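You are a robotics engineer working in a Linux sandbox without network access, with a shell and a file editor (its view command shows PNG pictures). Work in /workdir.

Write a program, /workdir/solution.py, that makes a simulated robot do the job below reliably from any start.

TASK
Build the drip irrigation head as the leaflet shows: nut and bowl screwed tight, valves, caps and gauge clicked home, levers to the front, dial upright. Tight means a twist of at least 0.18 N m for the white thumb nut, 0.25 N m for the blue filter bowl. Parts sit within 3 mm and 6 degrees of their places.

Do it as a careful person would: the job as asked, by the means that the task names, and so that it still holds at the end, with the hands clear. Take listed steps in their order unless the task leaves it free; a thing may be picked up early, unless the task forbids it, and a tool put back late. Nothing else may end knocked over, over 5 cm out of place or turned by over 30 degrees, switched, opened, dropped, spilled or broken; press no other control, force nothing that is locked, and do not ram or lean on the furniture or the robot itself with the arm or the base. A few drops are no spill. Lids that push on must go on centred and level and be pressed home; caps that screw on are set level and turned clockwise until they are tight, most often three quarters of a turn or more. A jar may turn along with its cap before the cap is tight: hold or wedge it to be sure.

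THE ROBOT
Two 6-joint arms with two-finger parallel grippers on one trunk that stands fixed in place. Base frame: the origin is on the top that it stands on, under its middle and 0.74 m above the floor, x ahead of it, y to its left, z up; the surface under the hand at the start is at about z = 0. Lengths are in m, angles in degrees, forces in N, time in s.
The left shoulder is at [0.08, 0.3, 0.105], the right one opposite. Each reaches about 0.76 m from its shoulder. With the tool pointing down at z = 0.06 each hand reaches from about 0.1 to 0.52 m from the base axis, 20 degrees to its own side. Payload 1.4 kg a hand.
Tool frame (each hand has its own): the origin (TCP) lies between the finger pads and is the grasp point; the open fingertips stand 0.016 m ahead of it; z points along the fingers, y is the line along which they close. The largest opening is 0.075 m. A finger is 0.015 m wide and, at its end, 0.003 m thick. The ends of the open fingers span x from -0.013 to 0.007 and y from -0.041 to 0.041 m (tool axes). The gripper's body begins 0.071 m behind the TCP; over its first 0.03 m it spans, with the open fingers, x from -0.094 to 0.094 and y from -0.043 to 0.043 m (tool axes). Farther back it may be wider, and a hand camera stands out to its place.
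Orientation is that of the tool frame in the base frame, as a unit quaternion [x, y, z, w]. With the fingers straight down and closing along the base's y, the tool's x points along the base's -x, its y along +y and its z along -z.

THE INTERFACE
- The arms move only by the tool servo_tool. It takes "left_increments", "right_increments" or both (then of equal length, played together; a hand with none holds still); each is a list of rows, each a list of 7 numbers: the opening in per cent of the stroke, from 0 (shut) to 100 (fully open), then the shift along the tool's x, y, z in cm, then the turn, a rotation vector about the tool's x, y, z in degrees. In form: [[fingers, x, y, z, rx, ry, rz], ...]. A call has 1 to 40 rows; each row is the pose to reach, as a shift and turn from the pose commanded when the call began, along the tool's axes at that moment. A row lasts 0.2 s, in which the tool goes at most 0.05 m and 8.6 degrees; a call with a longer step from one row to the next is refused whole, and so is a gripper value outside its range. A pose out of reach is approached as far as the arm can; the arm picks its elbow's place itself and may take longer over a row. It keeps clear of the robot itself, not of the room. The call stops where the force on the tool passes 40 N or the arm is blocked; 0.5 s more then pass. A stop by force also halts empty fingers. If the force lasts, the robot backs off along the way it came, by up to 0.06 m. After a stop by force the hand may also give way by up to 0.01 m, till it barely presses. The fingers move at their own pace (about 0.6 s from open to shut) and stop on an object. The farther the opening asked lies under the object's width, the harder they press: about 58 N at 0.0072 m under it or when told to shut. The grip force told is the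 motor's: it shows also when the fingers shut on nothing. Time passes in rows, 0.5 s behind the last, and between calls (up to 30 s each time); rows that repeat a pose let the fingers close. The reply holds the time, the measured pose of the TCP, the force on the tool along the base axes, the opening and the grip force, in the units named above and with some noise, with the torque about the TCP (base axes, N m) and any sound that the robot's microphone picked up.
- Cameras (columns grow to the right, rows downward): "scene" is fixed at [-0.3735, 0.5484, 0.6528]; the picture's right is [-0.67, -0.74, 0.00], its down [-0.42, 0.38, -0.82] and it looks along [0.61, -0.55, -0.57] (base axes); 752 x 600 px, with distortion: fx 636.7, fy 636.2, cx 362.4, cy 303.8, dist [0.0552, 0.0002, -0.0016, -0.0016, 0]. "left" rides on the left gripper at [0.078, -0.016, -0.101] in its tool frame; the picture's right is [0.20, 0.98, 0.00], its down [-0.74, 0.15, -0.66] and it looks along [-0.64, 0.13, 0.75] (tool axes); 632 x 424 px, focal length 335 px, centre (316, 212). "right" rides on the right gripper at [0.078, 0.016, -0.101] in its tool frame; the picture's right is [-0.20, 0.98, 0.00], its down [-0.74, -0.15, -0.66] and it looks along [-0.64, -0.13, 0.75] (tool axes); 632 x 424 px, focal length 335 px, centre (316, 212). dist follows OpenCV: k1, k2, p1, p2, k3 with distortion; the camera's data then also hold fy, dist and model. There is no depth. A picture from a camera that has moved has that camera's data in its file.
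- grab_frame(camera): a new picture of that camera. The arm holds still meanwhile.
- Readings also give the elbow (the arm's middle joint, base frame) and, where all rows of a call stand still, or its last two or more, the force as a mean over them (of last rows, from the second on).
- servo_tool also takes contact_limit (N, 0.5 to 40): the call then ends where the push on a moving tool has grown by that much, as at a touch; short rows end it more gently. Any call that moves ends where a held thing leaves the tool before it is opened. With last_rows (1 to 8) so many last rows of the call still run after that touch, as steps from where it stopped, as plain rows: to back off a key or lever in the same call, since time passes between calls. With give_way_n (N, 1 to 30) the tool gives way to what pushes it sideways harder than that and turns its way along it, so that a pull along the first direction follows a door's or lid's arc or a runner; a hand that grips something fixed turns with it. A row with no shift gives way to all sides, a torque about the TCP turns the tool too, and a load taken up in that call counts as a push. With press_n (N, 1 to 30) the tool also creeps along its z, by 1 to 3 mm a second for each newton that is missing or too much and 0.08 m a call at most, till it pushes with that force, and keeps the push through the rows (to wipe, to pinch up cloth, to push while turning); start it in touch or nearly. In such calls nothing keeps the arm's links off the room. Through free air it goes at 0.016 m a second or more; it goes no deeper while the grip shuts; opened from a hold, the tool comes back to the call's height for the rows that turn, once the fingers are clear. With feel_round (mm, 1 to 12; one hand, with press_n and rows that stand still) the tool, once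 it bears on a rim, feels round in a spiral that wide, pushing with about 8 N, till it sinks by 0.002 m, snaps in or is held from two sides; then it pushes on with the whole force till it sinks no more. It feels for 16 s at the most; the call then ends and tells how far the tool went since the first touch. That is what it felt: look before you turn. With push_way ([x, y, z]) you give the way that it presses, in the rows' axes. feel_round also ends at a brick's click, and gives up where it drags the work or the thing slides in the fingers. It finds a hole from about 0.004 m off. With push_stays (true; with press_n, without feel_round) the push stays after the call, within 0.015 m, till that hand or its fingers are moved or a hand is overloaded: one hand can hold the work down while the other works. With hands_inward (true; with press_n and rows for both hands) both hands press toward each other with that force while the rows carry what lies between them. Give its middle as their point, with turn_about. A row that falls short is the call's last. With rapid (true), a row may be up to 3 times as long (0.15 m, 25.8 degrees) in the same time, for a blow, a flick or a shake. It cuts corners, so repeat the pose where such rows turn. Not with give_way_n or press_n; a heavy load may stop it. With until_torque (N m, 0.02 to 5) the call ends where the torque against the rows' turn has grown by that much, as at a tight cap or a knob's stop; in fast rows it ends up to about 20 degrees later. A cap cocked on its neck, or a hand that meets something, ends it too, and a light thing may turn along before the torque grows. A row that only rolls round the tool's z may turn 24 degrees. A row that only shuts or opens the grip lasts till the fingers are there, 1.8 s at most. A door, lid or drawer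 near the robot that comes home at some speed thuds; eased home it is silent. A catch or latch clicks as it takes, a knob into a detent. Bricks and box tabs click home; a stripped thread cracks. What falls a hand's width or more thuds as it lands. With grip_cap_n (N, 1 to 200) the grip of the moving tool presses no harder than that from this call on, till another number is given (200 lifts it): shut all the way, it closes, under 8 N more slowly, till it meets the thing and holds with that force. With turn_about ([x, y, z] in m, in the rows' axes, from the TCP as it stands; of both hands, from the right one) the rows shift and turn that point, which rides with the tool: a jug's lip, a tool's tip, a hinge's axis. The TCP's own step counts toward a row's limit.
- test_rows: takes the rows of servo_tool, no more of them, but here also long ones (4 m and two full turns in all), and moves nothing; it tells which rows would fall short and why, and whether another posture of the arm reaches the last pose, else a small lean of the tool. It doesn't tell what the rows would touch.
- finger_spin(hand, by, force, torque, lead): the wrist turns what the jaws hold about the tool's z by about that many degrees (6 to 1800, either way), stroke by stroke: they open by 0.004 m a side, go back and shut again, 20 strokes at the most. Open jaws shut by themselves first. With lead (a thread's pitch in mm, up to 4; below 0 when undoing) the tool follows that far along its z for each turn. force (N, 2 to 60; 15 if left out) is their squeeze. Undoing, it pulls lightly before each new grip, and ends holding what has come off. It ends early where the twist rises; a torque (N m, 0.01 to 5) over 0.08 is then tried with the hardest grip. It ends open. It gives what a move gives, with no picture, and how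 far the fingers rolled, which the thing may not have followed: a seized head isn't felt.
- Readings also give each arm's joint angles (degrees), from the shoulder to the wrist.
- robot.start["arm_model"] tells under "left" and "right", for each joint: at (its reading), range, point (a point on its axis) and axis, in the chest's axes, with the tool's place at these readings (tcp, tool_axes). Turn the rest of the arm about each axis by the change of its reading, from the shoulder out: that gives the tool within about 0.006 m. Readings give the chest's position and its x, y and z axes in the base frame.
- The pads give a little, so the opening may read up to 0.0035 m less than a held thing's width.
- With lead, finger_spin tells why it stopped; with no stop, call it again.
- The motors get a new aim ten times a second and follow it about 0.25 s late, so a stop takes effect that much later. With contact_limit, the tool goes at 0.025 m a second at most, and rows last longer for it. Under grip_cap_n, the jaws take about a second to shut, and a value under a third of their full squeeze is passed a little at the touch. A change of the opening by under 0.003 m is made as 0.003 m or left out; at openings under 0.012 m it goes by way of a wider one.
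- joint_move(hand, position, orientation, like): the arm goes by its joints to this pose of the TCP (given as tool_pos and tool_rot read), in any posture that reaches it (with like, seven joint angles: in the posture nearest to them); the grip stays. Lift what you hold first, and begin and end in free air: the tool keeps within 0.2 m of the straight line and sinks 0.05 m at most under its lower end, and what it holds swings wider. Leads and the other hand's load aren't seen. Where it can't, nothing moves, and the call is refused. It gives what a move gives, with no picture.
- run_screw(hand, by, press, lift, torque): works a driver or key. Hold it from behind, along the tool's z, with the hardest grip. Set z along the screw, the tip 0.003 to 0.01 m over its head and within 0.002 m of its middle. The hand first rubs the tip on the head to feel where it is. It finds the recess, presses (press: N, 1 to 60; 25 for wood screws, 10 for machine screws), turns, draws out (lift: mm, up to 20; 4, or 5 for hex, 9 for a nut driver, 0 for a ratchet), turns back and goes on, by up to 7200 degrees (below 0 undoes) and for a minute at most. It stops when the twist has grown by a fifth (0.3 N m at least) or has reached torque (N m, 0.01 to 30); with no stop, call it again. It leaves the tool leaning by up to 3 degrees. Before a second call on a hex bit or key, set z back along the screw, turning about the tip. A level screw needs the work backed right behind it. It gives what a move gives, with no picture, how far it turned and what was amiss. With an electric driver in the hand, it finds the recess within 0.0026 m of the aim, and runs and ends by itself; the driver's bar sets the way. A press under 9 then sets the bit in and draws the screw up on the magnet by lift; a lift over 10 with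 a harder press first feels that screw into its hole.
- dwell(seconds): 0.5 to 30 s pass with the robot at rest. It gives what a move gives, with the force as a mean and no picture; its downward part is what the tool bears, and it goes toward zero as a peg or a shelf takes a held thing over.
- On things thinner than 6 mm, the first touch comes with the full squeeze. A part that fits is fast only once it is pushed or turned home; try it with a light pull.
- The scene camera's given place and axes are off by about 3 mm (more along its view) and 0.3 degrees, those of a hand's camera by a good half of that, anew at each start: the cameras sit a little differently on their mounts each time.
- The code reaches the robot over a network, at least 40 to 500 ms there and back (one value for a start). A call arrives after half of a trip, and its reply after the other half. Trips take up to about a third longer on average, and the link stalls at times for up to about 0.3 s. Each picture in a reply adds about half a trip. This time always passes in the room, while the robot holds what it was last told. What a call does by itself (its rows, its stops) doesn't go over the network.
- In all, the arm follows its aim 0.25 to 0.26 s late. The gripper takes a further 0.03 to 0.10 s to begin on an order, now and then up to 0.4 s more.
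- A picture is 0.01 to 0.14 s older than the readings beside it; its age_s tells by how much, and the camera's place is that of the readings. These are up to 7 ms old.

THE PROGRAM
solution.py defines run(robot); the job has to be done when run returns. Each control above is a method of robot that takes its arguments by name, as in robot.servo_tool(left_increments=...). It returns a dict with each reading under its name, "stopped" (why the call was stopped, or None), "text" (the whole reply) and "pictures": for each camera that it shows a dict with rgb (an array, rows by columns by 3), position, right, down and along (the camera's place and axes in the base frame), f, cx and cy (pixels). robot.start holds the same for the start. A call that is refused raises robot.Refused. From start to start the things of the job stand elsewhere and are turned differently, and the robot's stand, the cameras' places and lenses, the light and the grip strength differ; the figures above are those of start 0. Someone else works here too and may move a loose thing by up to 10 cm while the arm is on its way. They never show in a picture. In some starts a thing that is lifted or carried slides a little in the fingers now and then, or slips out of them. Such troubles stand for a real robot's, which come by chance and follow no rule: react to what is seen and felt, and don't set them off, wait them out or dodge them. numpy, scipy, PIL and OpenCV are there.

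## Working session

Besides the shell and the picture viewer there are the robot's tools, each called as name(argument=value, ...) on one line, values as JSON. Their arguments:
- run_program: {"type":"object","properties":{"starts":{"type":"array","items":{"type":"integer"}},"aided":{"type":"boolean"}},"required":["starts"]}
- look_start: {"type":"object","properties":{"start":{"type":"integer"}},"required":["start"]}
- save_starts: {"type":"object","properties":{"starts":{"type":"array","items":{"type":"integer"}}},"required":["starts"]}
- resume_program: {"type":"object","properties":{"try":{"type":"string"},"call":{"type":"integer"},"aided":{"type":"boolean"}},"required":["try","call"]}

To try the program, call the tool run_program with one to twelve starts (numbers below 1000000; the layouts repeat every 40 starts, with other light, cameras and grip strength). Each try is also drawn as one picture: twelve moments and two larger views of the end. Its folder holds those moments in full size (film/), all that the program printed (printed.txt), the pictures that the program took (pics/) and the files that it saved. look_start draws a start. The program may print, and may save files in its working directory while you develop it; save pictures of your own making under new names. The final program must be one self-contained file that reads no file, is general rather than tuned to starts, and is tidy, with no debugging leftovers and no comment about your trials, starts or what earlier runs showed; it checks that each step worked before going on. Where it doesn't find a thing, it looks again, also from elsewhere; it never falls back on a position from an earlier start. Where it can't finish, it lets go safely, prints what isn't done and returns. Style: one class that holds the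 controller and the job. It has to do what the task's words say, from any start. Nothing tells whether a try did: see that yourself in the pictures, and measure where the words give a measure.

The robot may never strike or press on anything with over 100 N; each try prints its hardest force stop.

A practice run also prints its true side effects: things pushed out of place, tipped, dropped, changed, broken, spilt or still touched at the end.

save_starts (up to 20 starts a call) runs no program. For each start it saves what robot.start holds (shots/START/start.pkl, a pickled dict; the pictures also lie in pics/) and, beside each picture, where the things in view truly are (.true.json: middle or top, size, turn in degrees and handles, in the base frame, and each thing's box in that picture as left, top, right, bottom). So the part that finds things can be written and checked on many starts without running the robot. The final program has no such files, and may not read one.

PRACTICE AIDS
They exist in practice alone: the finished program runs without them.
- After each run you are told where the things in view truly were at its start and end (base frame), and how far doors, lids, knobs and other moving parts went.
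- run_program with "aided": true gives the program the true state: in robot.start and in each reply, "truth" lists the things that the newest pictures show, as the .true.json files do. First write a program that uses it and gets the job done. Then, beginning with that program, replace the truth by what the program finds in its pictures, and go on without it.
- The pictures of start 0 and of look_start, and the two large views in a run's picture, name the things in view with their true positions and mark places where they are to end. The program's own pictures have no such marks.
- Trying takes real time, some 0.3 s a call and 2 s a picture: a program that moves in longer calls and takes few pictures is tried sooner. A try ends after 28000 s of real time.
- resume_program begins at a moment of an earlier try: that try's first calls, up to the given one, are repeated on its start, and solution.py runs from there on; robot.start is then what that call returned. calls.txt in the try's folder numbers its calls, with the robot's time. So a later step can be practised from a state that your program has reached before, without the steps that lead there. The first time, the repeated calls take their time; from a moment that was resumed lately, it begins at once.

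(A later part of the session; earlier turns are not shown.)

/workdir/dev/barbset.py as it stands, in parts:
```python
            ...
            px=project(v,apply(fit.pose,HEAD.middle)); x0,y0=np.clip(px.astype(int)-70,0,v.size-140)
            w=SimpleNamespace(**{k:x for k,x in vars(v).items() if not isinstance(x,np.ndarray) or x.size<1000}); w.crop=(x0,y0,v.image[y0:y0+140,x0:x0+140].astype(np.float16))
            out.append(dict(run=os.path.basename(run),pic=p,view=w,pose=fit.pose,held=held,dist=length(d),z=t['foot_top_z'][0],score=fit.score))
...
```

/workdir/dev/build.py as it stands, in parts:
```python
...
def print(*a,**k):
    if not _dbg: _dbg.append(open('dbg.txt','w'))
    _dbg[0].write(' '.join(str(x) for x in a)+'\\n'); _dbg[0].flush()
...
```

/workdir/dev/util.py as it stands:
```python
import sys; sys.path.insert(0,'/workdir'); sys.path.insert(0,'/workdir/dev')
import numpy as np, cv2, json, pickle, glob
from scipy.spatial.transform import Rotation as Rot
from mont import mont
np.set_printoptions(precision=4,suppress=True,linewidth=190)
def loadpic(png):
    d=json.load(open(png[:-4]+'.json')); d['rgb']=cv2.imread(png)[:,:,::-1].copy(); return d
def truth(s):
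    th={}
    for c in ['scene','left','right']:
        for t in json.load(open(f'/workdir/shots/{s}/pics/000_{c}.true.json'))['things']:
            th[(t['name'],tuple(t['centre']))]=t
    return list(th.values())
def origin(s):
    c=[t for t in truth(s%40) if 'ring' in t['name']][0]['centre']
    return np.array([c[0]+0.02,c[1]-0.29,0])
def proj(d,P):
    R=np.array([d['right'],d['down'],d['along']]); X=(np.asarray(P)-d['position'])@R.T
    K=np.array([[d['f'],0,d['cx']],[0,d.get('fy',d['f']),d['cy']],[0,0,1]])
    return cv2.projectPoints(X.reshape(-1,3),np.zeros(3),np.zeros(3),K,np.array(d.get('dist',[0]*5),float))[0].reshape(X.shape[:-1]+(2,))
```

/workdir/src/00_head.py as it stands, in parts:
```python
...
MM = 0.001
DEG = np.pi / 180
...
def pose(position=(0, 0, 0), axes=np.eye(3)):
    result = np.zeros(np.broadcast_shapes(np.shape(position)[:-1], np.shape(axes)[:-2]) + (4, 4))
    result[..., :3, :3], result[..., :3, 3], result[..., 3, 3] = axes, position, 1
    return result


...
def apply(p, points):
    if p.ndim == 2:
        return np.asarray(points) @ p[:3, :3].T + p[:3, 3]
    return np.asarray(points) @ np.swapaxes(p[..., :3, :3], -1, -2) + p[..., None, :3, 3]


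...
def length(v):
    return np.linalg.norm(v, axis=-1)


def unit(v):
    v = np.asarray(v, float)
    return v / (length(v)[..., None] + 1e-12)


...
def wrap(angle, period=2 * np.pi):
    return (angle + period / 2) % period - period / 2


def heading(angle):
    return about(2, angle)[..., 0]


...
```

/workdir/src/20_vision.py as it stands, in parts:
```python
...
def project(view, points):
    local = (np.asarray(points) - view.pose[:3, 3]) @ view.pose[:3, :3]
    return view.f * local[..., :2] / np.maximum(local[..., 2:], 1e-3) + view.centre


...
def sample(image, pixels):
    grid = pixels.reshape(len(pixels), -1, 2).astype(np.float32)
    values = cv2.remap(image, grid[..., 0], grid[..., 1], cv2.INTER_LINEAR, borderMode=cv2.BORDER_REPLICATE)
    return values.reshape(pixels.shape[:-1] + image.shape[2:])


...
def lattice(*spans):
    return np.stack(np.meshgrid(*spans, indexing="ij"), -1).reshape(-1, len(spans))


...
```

```bash
cd /workdir/dev; export OMP_NUM_THREADS=1; sed -i 's/w=SimpleNamespace(\*\*{k:x for k,x in vars(v).items() if not isinstance(x,np.ndarray) or x.size<1000}); w.crop=(x0,y0,v.image\[y0:y0+140,x0:x0+140\].astype(np.float16))/w=SimpleNamespace(f=v.f,centre=v.centre-[x0,y0],size=np.array([140,140]),pose=v.pose,screens=v.screens,image=v.image[y0:y0+140,x0:x0+140].astype(np.float16))/' barbset.py; time python3 barbset.py; sed -n 75,278p ../src/20_vision.py
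```

```text
476 186
    enter = np.where(in_bore, nearest + chord, enter)
    radial = unit((start + enter[:, None] * way) * [1, 1, 0])
    normal = np.where(in_bore[:, None], -radial, np.where(wall[:, None], radial, normal))
    shade = (0.76 + solids["top_light"][solid] * (axes[:, 2] * normal).sum(1)) * np.where(in_bore, 0.45, 1)
    hits = np.nonzero((enter < leave) & (enter > 0) & (enter < depth[ray]))[0]
    hits = hits[np.argsort(-enter[hits])]
    depth[ray[hits]], which[ray[hits]] = enter[hits], solid[hits]
    colour[ray[hits]] = solids["colour"][solid[hits]] * shade[hits, None]
    return depth, which, colour


def screen_depth(view, ways):
    """Distance to the robot's own parts along each ray."""
    depth = np.full(len(ways), np.inf)
    for planes in view.screens:
        slope = ways @ planes[:, :3].T + 1e-12
        reach = -(planes[:, :3] @ view.pose[:3, 3] + planes[:, 3]) / slope
        enter = np.where(slope < 0, reach, 0).max(1)
        hit = enter < np.where(slope > 0, reach, np.inf).min(1)
        depth[hit] = np.minimum(depth[hit], enter[hit])
    return depth


def outline_points(solid, eye, step):
    """Points and tangents, in the solid's own frame, along all that may show as an edge."""
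    half = solid["half"]
    points, tangents = [], []

    def line(middle, axis):
        count = max(1, int(round(2 * half[axis] / step)))
        points.append(middle + np.outer((2 * np.arange(count) + 1) / count - 1, np.eye(3)[axis] * half[axis]))
        tangents.append(np.tile(np.eye(3)[axis], (count, 1)))

    if not solid["round"]:
        for axis in range(3):
            for signs in ((0, 1, 1), (0, 1, -1), (0, -1, 1), (0, -1, -1)):
                middle = np.roll(signs, axis) * half
                if ((eye - middle) * middle > 0).any():
                    line(middle, axis)
        return np.vstack(points), np.vstack(tangents)
    for radius in (half[0], solid["bore"]):
        if radius > 0:
            angles = np.linspace(0, 2 * np.pi, max(6, int(2 * np.pi * radius / step)), endpoint=False)
            c, s = np.cos(angles), np.sin(angles)
            for end in (-1, 1):
                points.append(np.c_[radius * c, radius * s, np.full(len(c), end * half[2])])
                tangents.append(np.c_[-s, c, 0 * c])
    distance = np.hypot(*eye[:2])
    if distance > half[0]:
        for side in (-1, 1):
            line(half[0] * heading(np.arctan2(eye[1], eye[0]) + side * np.arccos(half[0] / distance)), 2)
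    return np.vstack(points), np.vstack(tangents)


def colour_code(log_rgb):
    """Brightness and two hue parts, weighted by how far each can be trusted."""
    return log_rgb @ np.array([[0.33, 1.3, 0.65], [0.34, -1.3, 0.65], [0.33, 0, -1.3]], np.float32)


def expected_edges(view, solids, others=None, spacing=4.0):
    """The edges of the solids that the view should show, each with its change of colour."""
    eye = view.pose[:3, 3]
    scene = solids if others is None else np.concatenate([solids, others])
    to = solids["centre"] - eye
    distance, radius = np.linalg.norm(to, axis=1), np.linalg.norm(solids["half"], axis=1)
    cone = np.arctan(np.linalg.norm(view.size) / 2 / view.f) + np.arcsin(np.minimum(radius / distance, 1))
    seen = np.nonzero(solids["traced"] & (to @ view.pose[:3, 2] > distance * np.cos(cone)))[0]
    points, tangents, owners = [np.zeros((0, 3))], [np.zeros((0, 3))], [np.zeros(0, int)]
    for number in seen:
        solid = solids[number]
        step = spacing * distance[number] / view.f * (2.5 if radius[number] > 0.1 else 1)
        p, t = outline_points(solid, -to[number] @ solid["axes"], step)
        points.append(p @ solid["axes"].T + solid["centre"])
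        tangents.append(t @ solid["axes"].T)
        owners.append(np.full(len(p), number))
    points, tangents, owners = np.vstack(points), np.vstack(tangents), np.concatenate(owners)
    pixels = project(view, points)
    keep = inside(view, pixels) & ((points - eye) @ view.pose[:3, 2] > 0.03) & (points[:, 2] > -0.02)
    points, tangents, owners, pixels = points[keep], tangents[keep], owners[keep], pixels[keep]
    run = project(view, points + tangents * 1e-4) - pixels
    normals = unit(run[:, ::-1] * [1, -1])
    ways = rays(view, np.vstack([pixels - 0.8 * normals, pixels + 0.8 * normals]))
    lift = max(0.0, -(points[:, 2].min() if len(points) else 0.0))
    scene = scene.copy()
    scene["centre"][:, 2] += lift
    depth, which, colour = (v.reshape((2, len(points)) + v.shape[1:]) for v in cast(scene, eye + lift * Z, ways))
    range_ = np.linalg.norm(points - eye, axis=1)
    tolerance = 0.003 + np.sqrt(2 * scene["half"][owners, :2].min(1) * range_ / view.f)
    own = (which == owners) & (np.abs(depth - range_) < tolerance)
    change = colour_code(np.log(colour[1] + 12) - np.log(colour[0] + 12))
    change[((which >= 0) & scene["shiny"][which]).any(0) & (colour.min(2) > 70).all(0), 0] = 0
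    hidden = screen_depth(view, ways).reshape(2, -1) < depth
    keep = own.any(0) & (depth > range_ - tolerance).all(0) & ~hidden.any(0)
    keep &= np.linalg.norm(change, axis=1) > 0.1
    keep &= np.linalg.norm(run, axis=1) > 0.2 * 1e-4 * view.f / range_
    return SimpleNamespace(points=points[keep], normals=normals[keep], change=change[keep], owners=owners[keep])


def agreement(step, change):
    """How well the seen steps of colour bear out the expected ones: near 1 for a clear match."""
    size = np.linalg.norm(change, axis=-1)
    along = (step * change).sum(-1) / size
    across = np.sqrt(np.maximum((step * step).sum(-1) - along ** 2, 0))
    return (along - 0.5 * across) / (0.45 * size + 0.03)


def trace_edges(view, edges, pixels, reach):
    """Offset along each normal to the best matching edge in the picture, and its strength."""
    offsets = np.arange(-reach - 2, reach + 2.01, 0.5)
    line = pixels[:, None] + offsets[:, None] * edges.normals[:, None]
    side = (edges.normals[:, ::-1] * [1, -1])[:, None]
    profile = sum(sample(view.image, line + k * side) for k in (-1.2, 0, 1.2)) / 3
    before, after, offsets = profile[:, :-4], profile[:, 4:], offsets[2:-2]
    score = agreement(colour_code(np.log(after + 12) - np.log(before + 12)), edges.change[:, None])
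    peak = (score[:, 1:-1] >= score[:, :-2]) & (score[:, 1:-1] > score[:, 2:])
    merit = np.tanh(np.maximum(score[:, 1:-1], 0)) * np.exp(-0.5 * (offsets[1:-1] / reach) ** 2) * peak
    best = merit.argmax(1) + 1
    rows = np.arange(len(best))
    strength = np.where(peak[rows, best - 1], np.clip(score[rows, best], 0, 1), 0)
    slope = ((after - before) * (after - before)[rows, best][:, None]).sum(-1)
    for _ in range(3):
        best = np.clip(best + (slope[rows, best + 1] > slope[rows, best]) * 1
                       - (slope[rows, best - 1] > slope[rows, best]) * 1, 1, len(offsets) - 2)
    left, middle, right = (slope[rows, best + k] for k in (-1, 0, 1))
    fraction = np.clip(0.5 * (left - right) / np.minimum(left - 2 * middle + right, -1e-6), -1, 1)
    return offsets[best] + 0.5 * fraction, strength


def edge_slopes(view, points, normals, pivot):
    """Pixels that each edge moves along its normal for a twist about the pivot."""
    local = (points - view.pose[:3, 3]) @ view.pose[:3, :3]
    by_local = view.f / local[:, 2:] * np.c_[normals, -(normals * local[:, :2]).sum(1) / local[:, 2]]
    by_point = by_local @ view.pose[:3, :3].T
    return np.c_[by_point, np.cross(points - pivot, by_point)]


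def edge_scores(view, edges, place, coarse):
    """How well some of the edges match the picture at each of the places that place(points) gives."""
    if coarse not in view.steps:
        code = colour_code(np.log(cv2.GaussianBlur(view.image, (0, 0), 0.7 * coarse) + 12))
        gain = (1.1 + 1.1 * coarse) / 8
        view.steps[coarse] = [gain * cv2.Sobel(code, cv2.CV_32F, *d) for d in ((1, 0), (0, 1))]
    chosen = slice(None, None, 1 + len(edges.points) // 260)
    grid = place(edges.points[chosen])
    normals = edges.normals[chosen].astype(np.float32)
    step = sum(sample(image, grid) * normals[:, None, k, None] for k, image in enumerate(view.steps[coarse]))
    return np.clip(agreement(step, edges.change[chosen, None].astype(np.float32)), -0.2, 1).mean(0)


def lattice(*spans):
    return np.stack(np.meshgrid(*spans, indexing="ij"), -1).reshape(-1, len(spans))


def best_shift(view, edges, reach):
    """The shift in the picture, by reach pixels at most, with which the edges match best."""
    stride = 1 if reach <= 8 else 2 if reach <= 40 else 3
    span = np.arange(-(reach // stride), reach // stride + 1) * stride
    shifts = lattice(span, span)
    scores = edge_scores(view, edges, lambda points: project(view, points)[:, None] + shifts, stride)
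    return shifts[(scores - 0.06 * (shifts ** 2).sum(1) / reach ** 2).argmax()]


def fit_model(view, shape, guess, covariance, others=None, search=0, reaches=(6, 4, 2.5, 2)):
    """The pose near the guess at which the shape's edges match the picture.

    The covariance tells how far the guess may be off, as a twist about its origin. With search,
    the best shift within so many pixels is taken first.
    """
    stiffness = np.linalg.inv(covariance)
    found = SimpleNamespace(pose=guess, score=0.0, count=0, information=np.zeros((6, 6)), surprise=0.0)
    for reach in ((None,) if search else ()) + tuple(reaches):
        edges = expected_edges(view, placed(shape, found.pose), others, 4.0 if reach else 3.0)
        if len(edges.points) < 8:
            found.score, found.count = 0.0, len(edges.points)
            return found
        pixels = project(view, edges.points)
        if reach is None:
            offset = edges.normals @ best_shift(view, edges, int(search))
            strength, scale = np.ones(len(offset)), 1e3
        else:
            offset, strength = trace_edges(view, edges, pixels, reach)
            scale = 0.35 + 0.2 * reach
        targets = pixels + offset[:, None] * edges.normals
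        local = apply(inverse(found.pose), edges.points)
        noise = (0.6 if reach and reach < 3 else 1.2 if reach else 4.0) * max(1.0, np.sqrt(len(local) / 150))
        for iteration in range(5):
            points = apply(found.pose, local)
            miss = ((targets - project(view, points)) * edges.normals).sum(1)
            width = scale * (3.0, 2.0, 1.4, 1.0, 1.0)[iteration]
            weight = strength * (strength > 0.15) / (1 + (miss / width) ** 2) ** 2 / noise ** 2
            slopes = edge_slopes(view, points, edges.normals, found.pose[:3, 3])
            found.information = slopes.T @ (slopes * weight[:, None])
            drift = twist_between(guess, found.pose)
            found.pose = nudged(found.pose, np.linalg.solve(found.information + stiffness,
                                                            slopes.T @ (weight * miss) - stiffness @ drift))
        merit = np.minimum(np.linalg.norm(edges.change, axis=1), 0.6)
        match = np.minimum(strength / 0.6, 1) * np.exp(-0.5 * (miss / 0.9) ** 2)
        found.score, found.count = float(match @ merit / merit.sum()), len(local)
        found.edges, found.match, found.miss = edges, match, miss
    found.drift = drift = twist_between(guess, found.pose)
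    found.surprise = float(np.sqrt(drift @ stiffness @ drift))
    found.covariance = np.linalg.inv(found.information + stiffness)
    return found

real	0m25.518s
user	0m22.101s
sys	0m1.942s
```

```bash
cd /workdir/dev; export OMP_NUM_THREADS=1; cat > t.py <<'EOF'
from lib import *
B=pickle.load(open('barbs.pkl','rb'))
for b in B: b['view'].image=b['view'].image.astype(np.float32)
angles=np.arange(0,360,1.5)*DEG
def dark(view,p):
    radius, height = lattice([6.8, 7.8, 8.8], [22.5, 24.5, 26.5, 28.5, 30.5]).T[:, :, None, None] * MM
    points = apply(p, radius * heading(angles + 45 * DEG) + height * Z)
    d = -np.log(sample(view.image, project(view, points)).mean(2) + 12).reshape(-1, 60).mean(0)
    return np.mean([np.roll(d, k) for k in range(-5, 6)], 0)
def flank(view,p,clip=0.15,hs=(22,23.5,25,26.5,28,29.5),inner=0.6,outer=2.8,sm=2):
    axes=apply(p,0.0078*heading(angles+45*DEG)+np.array(hs)[:,None,None]*MM*Z)
    across=unit(np.cross(p[:3,2],axes-view.pose[:3,3]))
    v=[np.log(sample(view.image,project(view,axes+k*MM*across))+12) for k in (-outer,-inner,inner,outer)]
    s=np.minimum(length(v[0]-v[1]),clip)+np.minimum(length(v[3]-v[2]),clip)
    d=s.reshape(-1,60).mean(0); return np.mean([np.roll(d,k) for k in range(-sm,sm+1)],0)
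def ridge(view,p,clip=0.15,hs=(22,23.5,25,26.5,28,29.5),outer=2.8,sm=2,bias=0):
    axes=apply(p,0.0078*heading(angles+45*DEG)+np.array(hs)[:,None,None]*MM*Z)
    across=unit(np.cross(p[:3,2],axes-view.pose[:3,3]))
    l,m,r=[np.log(sample(view.image,project(view,axes+k*MM*across))+12) for k in (-outer,0,outer)]
    s=np.sqrt(np.maximum(((l-m)*(r-m)).mean(-1),0)); s=np.minimum(s,clip)
    d=s.reshape(-1,60).mean(0); return np.mean([np.roll(d,k) for k in range(-sm,sm+1)],0)
def ev(name,f):
    R=[]
    for b in B:
        d=f(b['view'],b['pose']); best=angles[d.argmax()]
        R.append((abs(wrap(best,90*DEG))/DEG,d.max()-d[np.abs(wrap(angles[:60]-best,90*DEG))>22*DEG].max(),b['held'],b['z']>0.015 and b['z']<0.03 and not b['held']))
    R=np.array(R); bad=R[:,0]>6; thr=np.sort(R[bad,1])[::-1]
    s=name+' '
    for nm,m in (('free',(R[:,2]==0)&(R[:,3]==0)),('rack',R[:,3]==1),('held',R[:,2]==1)): s+='%s n%d med %.1f >4:%d >6:%d >12:%d | '%(nm,m.sum(),np.median(R[m,0]),(R[m,0]>4).sum(),(R[m,0]>6).sum(),(R[m,0]>12).sum())
    print(s,'bad leads',thr[:5].round(3),'lead pct',np.percentile(R[:,1],[5,15,50]).round(3)); return R
if __name__=='__main__':
    ev('dark',dark); ev('flank',flank); ev('flank.3',lambda v,p:flank(v,p,0.3)); ev('ridge',ridge); ev('ridge.3',lambda v,p:ridge(v,p,0.3)); ev('ridge.08',lambda v,p:ridge(v,p,0.08))
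    ev('ridge+dark',lambda v,p:ridge(v,p)+0.2*dark(v,p))
EOF
cp t.py barbt.py; python3 t.py
```

```text
dark free n259 med 1.5 >4:54 >6:43 >12:26 | rack n31 med 1.5 >4:11 >6:10 >12:9 | held n186 med 1.5 >4:24 >6:17 >12:4 |  bad leads [0.145 0.132 0.115 0.112 0.112] lead pct [0.018 0.061 0.161]
flank free n259 med 3.0 >4:116 >6:65 >12:2 | rack n31 med 6.0 >4:23 >6:13 >12:2 | held n186 med 3.0 >4:73 >6:41 >12:7 |  bad leads [0.074 0.074 0.066 0.064 0.059] lead pct [0.007 0.016 0.031]
flank.3 free n259 med 3.0 >4:129 >6:78 >12:0 | rack n31 med 6.0 >4:22 >6:12 >12:2 | held n186 med 1.5 >4:55 >6:26 >12:3 |  bad leads [0.176 0.17  0.161 0.158 0.158] lead pct [0.035 0.056 0.096]
ridge free n259 med 4.5 >4:133 >6:62 >12:6 | rack n31 med 6.0 >4:18 >6:12 >12:3 | held n186 med 1.5 >4:40 >6:23 >12:7 |  bad leads [0.076 0.075 0.071 0.07  0.067] lead pct [0.018 0.028 0.05 ]
ridge.3 free n259 med 4.5 >4:151 >6:65 >12:12 | rack n31 med 4.5 >4:18 >6:7 >12:2 | held n186 med 1.5 >4:36 >6:22 >12:11 |  bad leads [0.159 0.146 0.146 0.141 0.14 ] lead pct [0.029 0.057 0.1  ]
ridge.08 free n259 med 3.0 >4:115 >6:55 >12:4 | rack n31 med 4.5 >4:17 >6:12 >12:2 | held n186 med 1.5 >4:36 >6:20 >12:7 |  bad leads [0.041 0.04  0.039 0.038 0.038] lead pct [0.007 0.013 0.025]
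ridge+dark free n259 med 1.5 >4:70 >6:37 >12:10 | rack n31 med 3.0 >4:9 >6:5 >12:2 | held n186 med 1.5 >4:23 >6:16 >12:2 |  bad leads [0.13  0.103 0.085 0.07  0.069] lead pct [0.024 0.052 0.086]
```

```bash
cd /workdir; wc -l src/*; cat /tmp/ed.py; cat src/00_head.py src/30_arm.py
```

```text
   102 src/00_head.py
   185 src/10_models.py
   278 src/20_vision.py
    73 src/25_find.py
   240 src/26_parts.py
   227 src/30_arm.py
   557 src/40_job.py
   155 src/50_plan.py
   425 src/60_do.py
     4 src/90_run.py
  2246 total
import re
def sub(f,a,b,n=1):
    s=open(f).read(); assert s.count(a)==n,(f,a[:60],s.count(a)); open(f,'w').write(s.replace(a,b))
def between(f,a,b,new):
    s=open(f).read(); i=s.index(a); j=s.index(b,i); open(f,'w').write(s[:i]+new+s[j:])
M,V,F,P,A,J,L,D=['/workdir/src/%s.py'%n for n in '10_models 20_vision 25_find 26_parts 30_arm 40_job 50_plan 60_do'.split()]
"""Builds the drip irrigation head of the leaflet with a two-armed robot."""
from types import SimpleNamespace

import cv2
import numpy as np
from scipy.spatial import ConvexHull
from scipy.spatial.transform import Rotation

MM = 0.001
DEG = np.pi / 180
X, Y, Z = np.eye(3)


# ---------------------------------------------------------------- poses

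def turn(vector):
    """Rotation matrix of a rotation vector."""
    return cv2.Rodrigues(np.asarray(vector, float))[0]


def about(axis, angle):
    """Rotation matrices about the axis of that number."""
    result = np.zeros(np.shape(angle) + (3, 3))
    i, j = (axis + 1) % 3, (axis + 2) % 3
    result[..., axis, axis] = 1
    result[..., i, i] = result[..., j, j] = np.cos(angle)
    result[..., j, i] = np.sin(angle)
    result[..., i, j] = -result[..., j, i]
    return result


def turn_vector(matrix):
    return Rotation.from_matrix(matrix.reshape(-1, 3, 3)).as_rotvec().reshape(matrix.shape[:-1])


def pose(position=(0, 0, 0), axes=np.eye(3)):
    result = np.zeros(np.broadcast_shapes(np.shape(position)[:-1], np.shape(axes)[:-2]) + (4, 4))
    result[..., :3, :3], result[..., :3, 3], result[..., 3, 3] = axes, position, 1
    return result


def inverse(p):
    back = np.swapaxes(p[..., :3, :3], -1, -2)
    return pose(-(back @ p[..., :3, 3:])[..., 0], back)


def apply(p, points):
    if p.ndim == 2:
        return np.asarray(points) @ p[:3, :3].T + p[:3, 3]
    return np.asarray(points) @ np.swapaxes(p[..., :3, :3], -1, -2) + p[..., None, :3, 3]


def shifted(p, shift):
    return pose(p[..., :3, 3] + shift, p[..., :3, :3])


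def nudged(p, twist):
    """The pose shifted by twist[:3] and turned about its origin by twist[3:] (base axes)."""
    return pose(p[:3, 3] + twist[:3], turn(twist[3:]) @ p[:3, :3])


def twist_between(start, end):
    turned = turn_vector(end[..., :3, :3] @ np.swapaxes(start[..., :3, :3], -1, -2))
    return np.concatenate([end[..., :3, 3] - start[..., :3, 3], turned], -1)


def motion(pivot, twist):
    """The change of frame that a twist about the pivot makes."""
    return nudged(pose(pivot), twist) @ pose(-np.asarray(pivot))


def length(v):
    return np.linalg.norm(v, axis=-1)


def unit(v):
    v = np.asarray(v, float)
    return v / (length(v)[..., None] + 1e-12)


def angle_between(a, b):
    return np.arctan2(length(np.cross(a, b)), (np.asarray(a) * b).sum(-1))


def wrap(angle, period=2 * np.pi):
    return (angle + period / 2) % period - period / 2


def heading(angle):
    return about(2, angle)[..., 0]


def spread(*sigmas):
    return np.diag(np.square(np.concatenate([np.atleast_1d(s) for s in sigmas]).astype(float)))


def spread_at(covariance, frame, point):
    """A twist's covariance, given about a frame's origin in its axes, as it is about the point in base axes."""
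    change = np.kron(np.eye(2), frame[:3, :3])
    change[:3, 3:] = np.cross(frame[:3, :3], point - frame[:3, 3], axis=0)
    return change @ covariance @ change.T



# ---------------------------------------------------------------- the arms

JOINT_AXES = (2, 1, 1, 1, 0, 2)
LINKS = np.array([[20, 0, 0], [0, 0, 264], [-60, 0, 245], [0, 0, 74], [0, 0, 0], [44, 0, 166.3]]) * MM
LOWEST = np.array([-120, -80, 14, -87, -85, -117]) * DEG
HIGHEST = np.array([120, 110, 172, 87, 85, 117]) * DEG
EASY_RANGE = np.array([[-116, -42, 35, -83, -81, -113], [116, 106, 168, 83, 81, 113]]) * DEG
STIFFNESS = np.array([80, 80, 80, 10, 10, 10.0])
FRICTION = np.array([0.35, 0.9, 0.85, 0.65, 0.6, 0.55]) * DEG
RUN_UP = np.array([0.6, 1.0, 1.0, 1.0, 0.8, 0.8]) * DEG
BACKLASH = 0.15 * DEG
FLEX = 0.3 * MM
STROKE = 0.075
PADS = np.array([0, 0, 8]) * MM
TIPS = np.array([0, 0, 13.3]) * MM
FINGERTIP_BALLS = 18
SPINS = np.arange(0, 360, 15) * DEG
SEEK = np.vstack([np.zeros((2, 3)), 0.002 * heading(np.arange(5) * 144 * DEG)])
UNITS = np.r_[[MM] * 3, [DEG] * 3]  # dev

# How far the truth may lie from the readings: the joints' zeros, sag, play and scale, then the places of
# the arm's foot and of its camera. What they leave unexplained changes from posture to posture.
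ERROR_SPREAD = np.r_[np.array([1.2, 1.5, 1.5, 2.5, 2.5, 3]) * DEG, np.array([0.01, 0.1, 0.1, 0.4, 0.4, 0.4]) * DEG,
                     np.full(6, 0.15 * DEG), np.full(6, 0.002), np.array([8, 8, 4]) * MM, np.array([0.7, 0.7, 1]) * DEG,
                     np.full(3, 1.7 * MM), np.full(3, 0.2 * DEG)]
UNEXPLAINED = spread([0.5 * MM] * 3, [0.12 * DEG] * 3)


def forward(base, q):
    """Tool poses for the joint angles, with a point on each joint's axis and its direction."""
    point, axes, points, ways = np.broadcast_to(base, q.shape[:-1] + (3,)), np.eye(3), [], []
    for joint, axis in enumerate(JOINT_AXES):
        axes = axes @ about(axis, q[..., joint])
        points.append(point)
        ways.append(axes[..., axis])
        point = point + axes @ LINKS[joint]
    return pose(point, axes), np.stack(points, -2), np.stack(ways, -2)


def backward(base, tool):
    """Joint angles for tool poses, elbow up. A pose out of reach gives a stretched arm."""
    axes = tool[..., :3, :3]
    wrist = tool[..., :3, 3] - axes @ LINKS[5] - base
    yaw = np.arctan2(wrist[..., 1], wrist[..., 0])
    local = about(2, -yaw) @ axes
    pitch = np.arctan2(local[..., 0, 2], local[..., 2, 2]) % (2 * np.pi)
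    out = length(wrist[..., :2]) - LINKS[0, 0] - LINKS[3, 2] * np.sin(pitch)
    up = wrist[..., 2] - LINKS[3, 2] * np.cos(pitch)
    upper, fore = length(LINKS[1:3])
    bend = np.arccos(np.clip((out ** 2 + up ** 2 - upper ** 2 - fore ** 2) / (2 * upper * fore), -1, 1))
    shoulder = np.arctan2(out, up) - np.arctan2(fore * np.sin(bend), upper + fore * np.cos(bend))
    elbow = bend - np.arctan2(LINKS[2, 0], LINKS[2, 2])
    return np.stack([yaw, shoulder, elbow, pitch - shoulder - elbow, -np.arcsin(np.clip(local[..., 1, 2], -1, 1)),
                     np.arctan2(local[..., 1, 0], local[..., 1, 1])], -1)


def jacobian(base, q, pivot=None):
    """Twist about the pivot, or about the tool, that a turn of each joint makes."""
    tool, points, ways = forward(base, q)
    pivot = tool[..., :3, 3] if pivot is None else pivot
    return np.swapaxes(np.concatenate([np.cross(ways, pivot[..., None, :] - points), ways], -1), -1, -2)


def raised(q, angle):
    """The posture with the shoulder turned up by that angle, and no joint near the end of its range."""
    return np.clip(q - angle * np.eye(6)[1], *EASY_RANGE)


def parked_posture(arm, swing=55 * DEG):
    return np.array([swing * arm.side, -20 * DEG, 100 * DEG, 70 * DEG, 0, 0])


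def room_in_joints(q):
    """Angle that is left to the nearest end of a joint's range."""
    return np.minimum(q - LOWEST, HIGHEST - q).min(-1) - np.maximum(35 * DEG - q[..., 2], 0)


def error_causes(q, play):
    """What each joint's error grows with: nothing, its load, its last way of turning and its angle."""
    tool, points, ways = forward(np.zeros(3), q)
    centres = np.stack([points[..., 1, :], points[..., 1:3, :].mean(-2), points[..., 2:4, :].mean(-2),
                        points[..., 3, :], points[..., 4, :], points[..., 5, :] + 0.07 * tool[..., :3, 2]], -2)
    masses = np.array([0, 1.5, 1.0, 0.45, 0.4, 0.7])[:, None]
    beyond = np.cumsum((masses * centres)[..., ::-1, :], -2)[..., ::-1, :] - np.cumsum(masses[::-1], 0)[::-1] * points
    load = (np.cross(beyond, -9.81 * Z) * ways).sum(-1)
    return np.stack([np.ones_like(q), load, play + 0 * q, q - np.array([0, 30, 90, 50, 0, 0]) * DEG], -2)


def true_angles(errors, q, play):
    return q + (errors[:24].reshape(4, 6) * error_causes(q, play)).sum(-2)


def camera_model(arm, q, play, pivot):
    """Camera poses by the arm's error model, and the twist about the pivot that each error adds."""
    angles = true_angles(arm.errors, q, play)
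    tool = motion(arm.base, arm.errors[24:30]) @ forward(arm.base, angles)[0]
    camera = tool @ nudged(arm.mount, arm.errors[30:])
    by_joint = jacobian(arm.base, angles, pivot)[..., None, :] * error_causes(q, play)[..., None, :, :]
    slopes = [by_joint.reshape(q.shape[:-1] + (6, 24))]
    for origin, axes in ((arm.base, np.eye(3) + 0 * tool[..., :3, :3]), (camera[..., :3, 3], tool[..., :3, :3])):
        swing = np.cross(axes, (pivot - origin)[..., None], axis=-2)
        slopes += [np.concatenate([axes, 0 * axes], -2), np.concatenate([swing, axes], -2)]
    return camera, np.concatenate(slopes, -1)


def calibrate(arm):
    """Fits the arm's error model to all that its camera has seen of the fixtures."""
    q, play, pivot, guess, information, pull = (np.array(column) for column in zip(*arm.sightings))
    blur = np.linalg.inv(np.eye(6) + information @ UNEXPLAINED)
    weight, prior = blur @ information, np.diag(ERROR_SPREAD ** -2.0)
    for _ in range(3):
        camera, slopes = camera_model(arm, q, play, pivot)
        drift = twist_between(pose(pivot), camera @ inverse(guess) @ pose(pivot))
        left = pull - np.einsum("nij,nj->ni", information, drift)
        force = np.einsum("nij,nj->ni", blur, left)
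        strain = np.einsum("ni,nij,nj->n", force, np.linalg.pinv(weight, 1e-9), force)
        trust = 1 / (1 + strain / 30) if len(q) > 3 else np.ones(len(q))
        trust[-1] = max(trust[-1], 0.3)
        arm.doubt = np.linalg.inv(prior + np.einsum("n,nia,nij,njb->ab", trust, slopes, weight, slopes, optimize=True))
        step = arm.doubt @ (np.einsum("n,nia,ni->a", trust, slopes, force) - prior @ arm.errors)
        arm.errors = arm.errors + step
    rest = np.linalg.solve(information[-1] + np.linalg.inv(UNEXPLAINED), left[-1] - information[-1] @ slopes[-1] @ step)
    arm.local = SimpleNamespace(q=q[-1], pivot=pivot[-1], twist=rest)


def hand_balls(gap, side):
    """Balls (x, y, z and radius, in the tool frame) that cover the fingers, the gripper and its camera."""
    finger = [(x, y, z, r) for z, y, r, xs in ((12.5, 1.5, 1.5, (-5, 0, 5.5)), (5, 2, 2.5, (-10, -3, 4.5)),
                                              (-4, 3, 3.5, (-17, -7, 3.5)), (-18, 4.5, 5, (-26, -12, 2)),
                                              (-34, 7.5, 8, (-36, -18, -1)), (-52, 11, 11.5, (-48, -26, -4)))
              for x in xs]
    balls = [(x, sign * (y + gap / 2 / MM), z, r) for x, y, z, r in finger for sign in (-1, 1)]
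    balls += [(x, y, -82, 16) for x in (-79, -47, -14) for y in (-28, 0, 28)]
    balls += [(-95, y, -68, 10) for y in (-36, -12, 12, 36)]
    balls += [(-44, 0, z, 36) for z in (-110, -140)]
    balls += [(80, -16 * side, -104, 21), (48, -11 * side, -108, 12), (20, -6 * side, -108, 12)]
    return np.array(balls) * MM


def link_balls(points):
    """Centres and radii of balls that cover the arm from its upper link to its wrist."""
    shares = ((1, 0.7, 42), (2, 0, 52), (2, 0.33, 45), (2, 0.66, 40), (3, 0, 46), (4, 0, 58))
    centres = [points[..., k, :] + share * (points[..., k + 1, :] - points[..., k, :]) for k, share, _ in shares]
    return np.stack(centres, -2), np.array([radius for _, _, radius in shares]) * MM


def hull_planes(points):
    planes = ConvexHull(np.array(points) * MM).equations
    return planes[np.unique(planes.round(4), axis=0, return_index=True)[1]]


def hand_screens(tool, gap):
    """The fingers and their carriage as convex sets of planes: what they hide from the hand's camera."""
    levels = ((17.5, (-8, 9), 4.5), (-12, (-31, 9), 9), (-55, (-62, 9), 26), (-72, (-62, 9), 28))
    screens = [hull_planes([(x, y, z) for x in (-95, 8) for y in (-75, 75) for z in (-61, -92)])]
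    for sign in (-1, 1):
        for section in (levels[:2], levels[1:]):
            screens.append(hull_planes([(x, sign * (gap / 2 / MM + y), z)
                                        for z, xs, thick in section for x in xs for y in (-1.5, thick)]))
    return [planes @ inverse(tool) for planes in screens]


def load_balls(kind, grasp):
    heights = np.arange(0.003, kind.height, 0.015)
    radius = kind.shape["half"][:, :2].max()
    return np.c_[apply(grasp, np.outer(heights, Z)), np.full(len(heights), max(radius, 0.014))]


def grasps_of(kind):
    """Tool poses in the part's frame, by their turn about its axis and their tilt, and what speaks against each.

    The fingers close across the part's axis, or on the ends of a short part. The ring is taken by its wall,
    with either finger inside.
    """
    if kind is RING:
        sides = pose(np.outer([1, -1], 0.026 * Y) - TIPS)
        return pose(0.004 * Z, about(2, SPINS) @ about(1, np.pi))[:, None] @ sides, np.zeros((len(SPINS), 2))
    spin, tilt = lattice(SPINS, np.arange(-175, 181, 5) * DEG).T
    beyond = 0.0015 + 0.006 * np.abs(np.cos(tilt)) + 0.007 * np.abs(np.sin(tilt))
    height = np.where(np.cos(tilt) >= 0, np.maximum(kind.grip, kind.free[0] + beyond),
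                      np.minimum(kind.grip, kind.free[1] - beyond))
    tools = pose(np.outer(height, Z), about(2, spin) @ about(1, np.pi - tilt)) @ pose(-PADS)
    balls = hand_balls(kind.width + 0.008, 0)
    room = distance_to(kind.shape, apply(tools, balls[:, :3]).reshape(-1, 3)).reshape(len(tools), -1) - balls[:, 3]
    costs = np.where(room.min(1) > 0, 2 * np.maximum(1 - room.min(1) / 0.003, 0), np.inf)
    costs += 1.5 * kind.lever * (1 - np.cos(spin))
    tools, costs = tools.reshape(len(SPINS), -1, 4, 4), costs.reshape(len(SPINS), -1)
    if kind.height > 0.04:
        return tools, costs
    endwise = pose(kind.middle, about(2, SPINS)[:, None] @ about(0, np.array([-90, 90]) * DEG)) @ pose(-PADS)
    return np.concatenate([tools, endwise], 1), np.c_[costs, np.full((len(SPINS), 2), 3.0)]


def span_of(kind, grasp):
    """How thick the part is between the fingers."""
    return kind.height if abs(grasp[2, 1]) > 0.7 and kind is not RING else kind.width


def opening_for(kind, grasp):
    return 0.022 if kind is RING else min(span_of(kind, grasp) + 0.014, STROKE)


def centred(kind, held):
    """A part's pose in the tool frame once the closing fingers have lined it up."""
    if kind is RING:
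        return shifted(held, (np.sign(held[1, 3]) * 0.0265 - held[1, 3]) * Y)
    axis = held[:3, 2]
    endwise = abs(axis[1]) > 0.7
    aligned = unit(axis * ([0, 1, 0] if endwise else [1, 0, 1]))
    pinched = held[:3, 3] + axis * (kind.height / 2 if endwise else (PADS - held[:3, 3]) @ axis)
    return motion(pinched, np.r_[-pinched[1] * Y, np.cross(axis, aligned)]) @ held


def drawn_back(tool):
    """The tool's pose a hand's width up and back, from where its camera sees the place that it was at."""
    return shifted(tool, 0.02 * Z + 0.038 * unit(Z - tool[:3, 2]))


def make_place(kind, p, rims=(), final=False, pushed=False, drop=0.0):
    """Where a part can rest, with the heights of the rims that it passes on its way there and the turns it may not have."""
    fits = np.array([lowest_point(placed(kind.shape, p @ pose(axes=about(2, spin)))) > -0.002 for spin in SPINS])
    if final and kind.turns:
        fits = np.arange(len(SPINS)) % (len(SPINS) // kind.turns) == 0
    return SimpleNamespace(kind=kind, pose=shifted(p, drop * Z), rims=list(rims), final=final, pushed=pushed,
                           barred=np.where(fits, 0.5 * drop / MM, np.inf), rise=max([0.02] + [rim + 0.008 - p[2, 3] for rim in rims]))
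```

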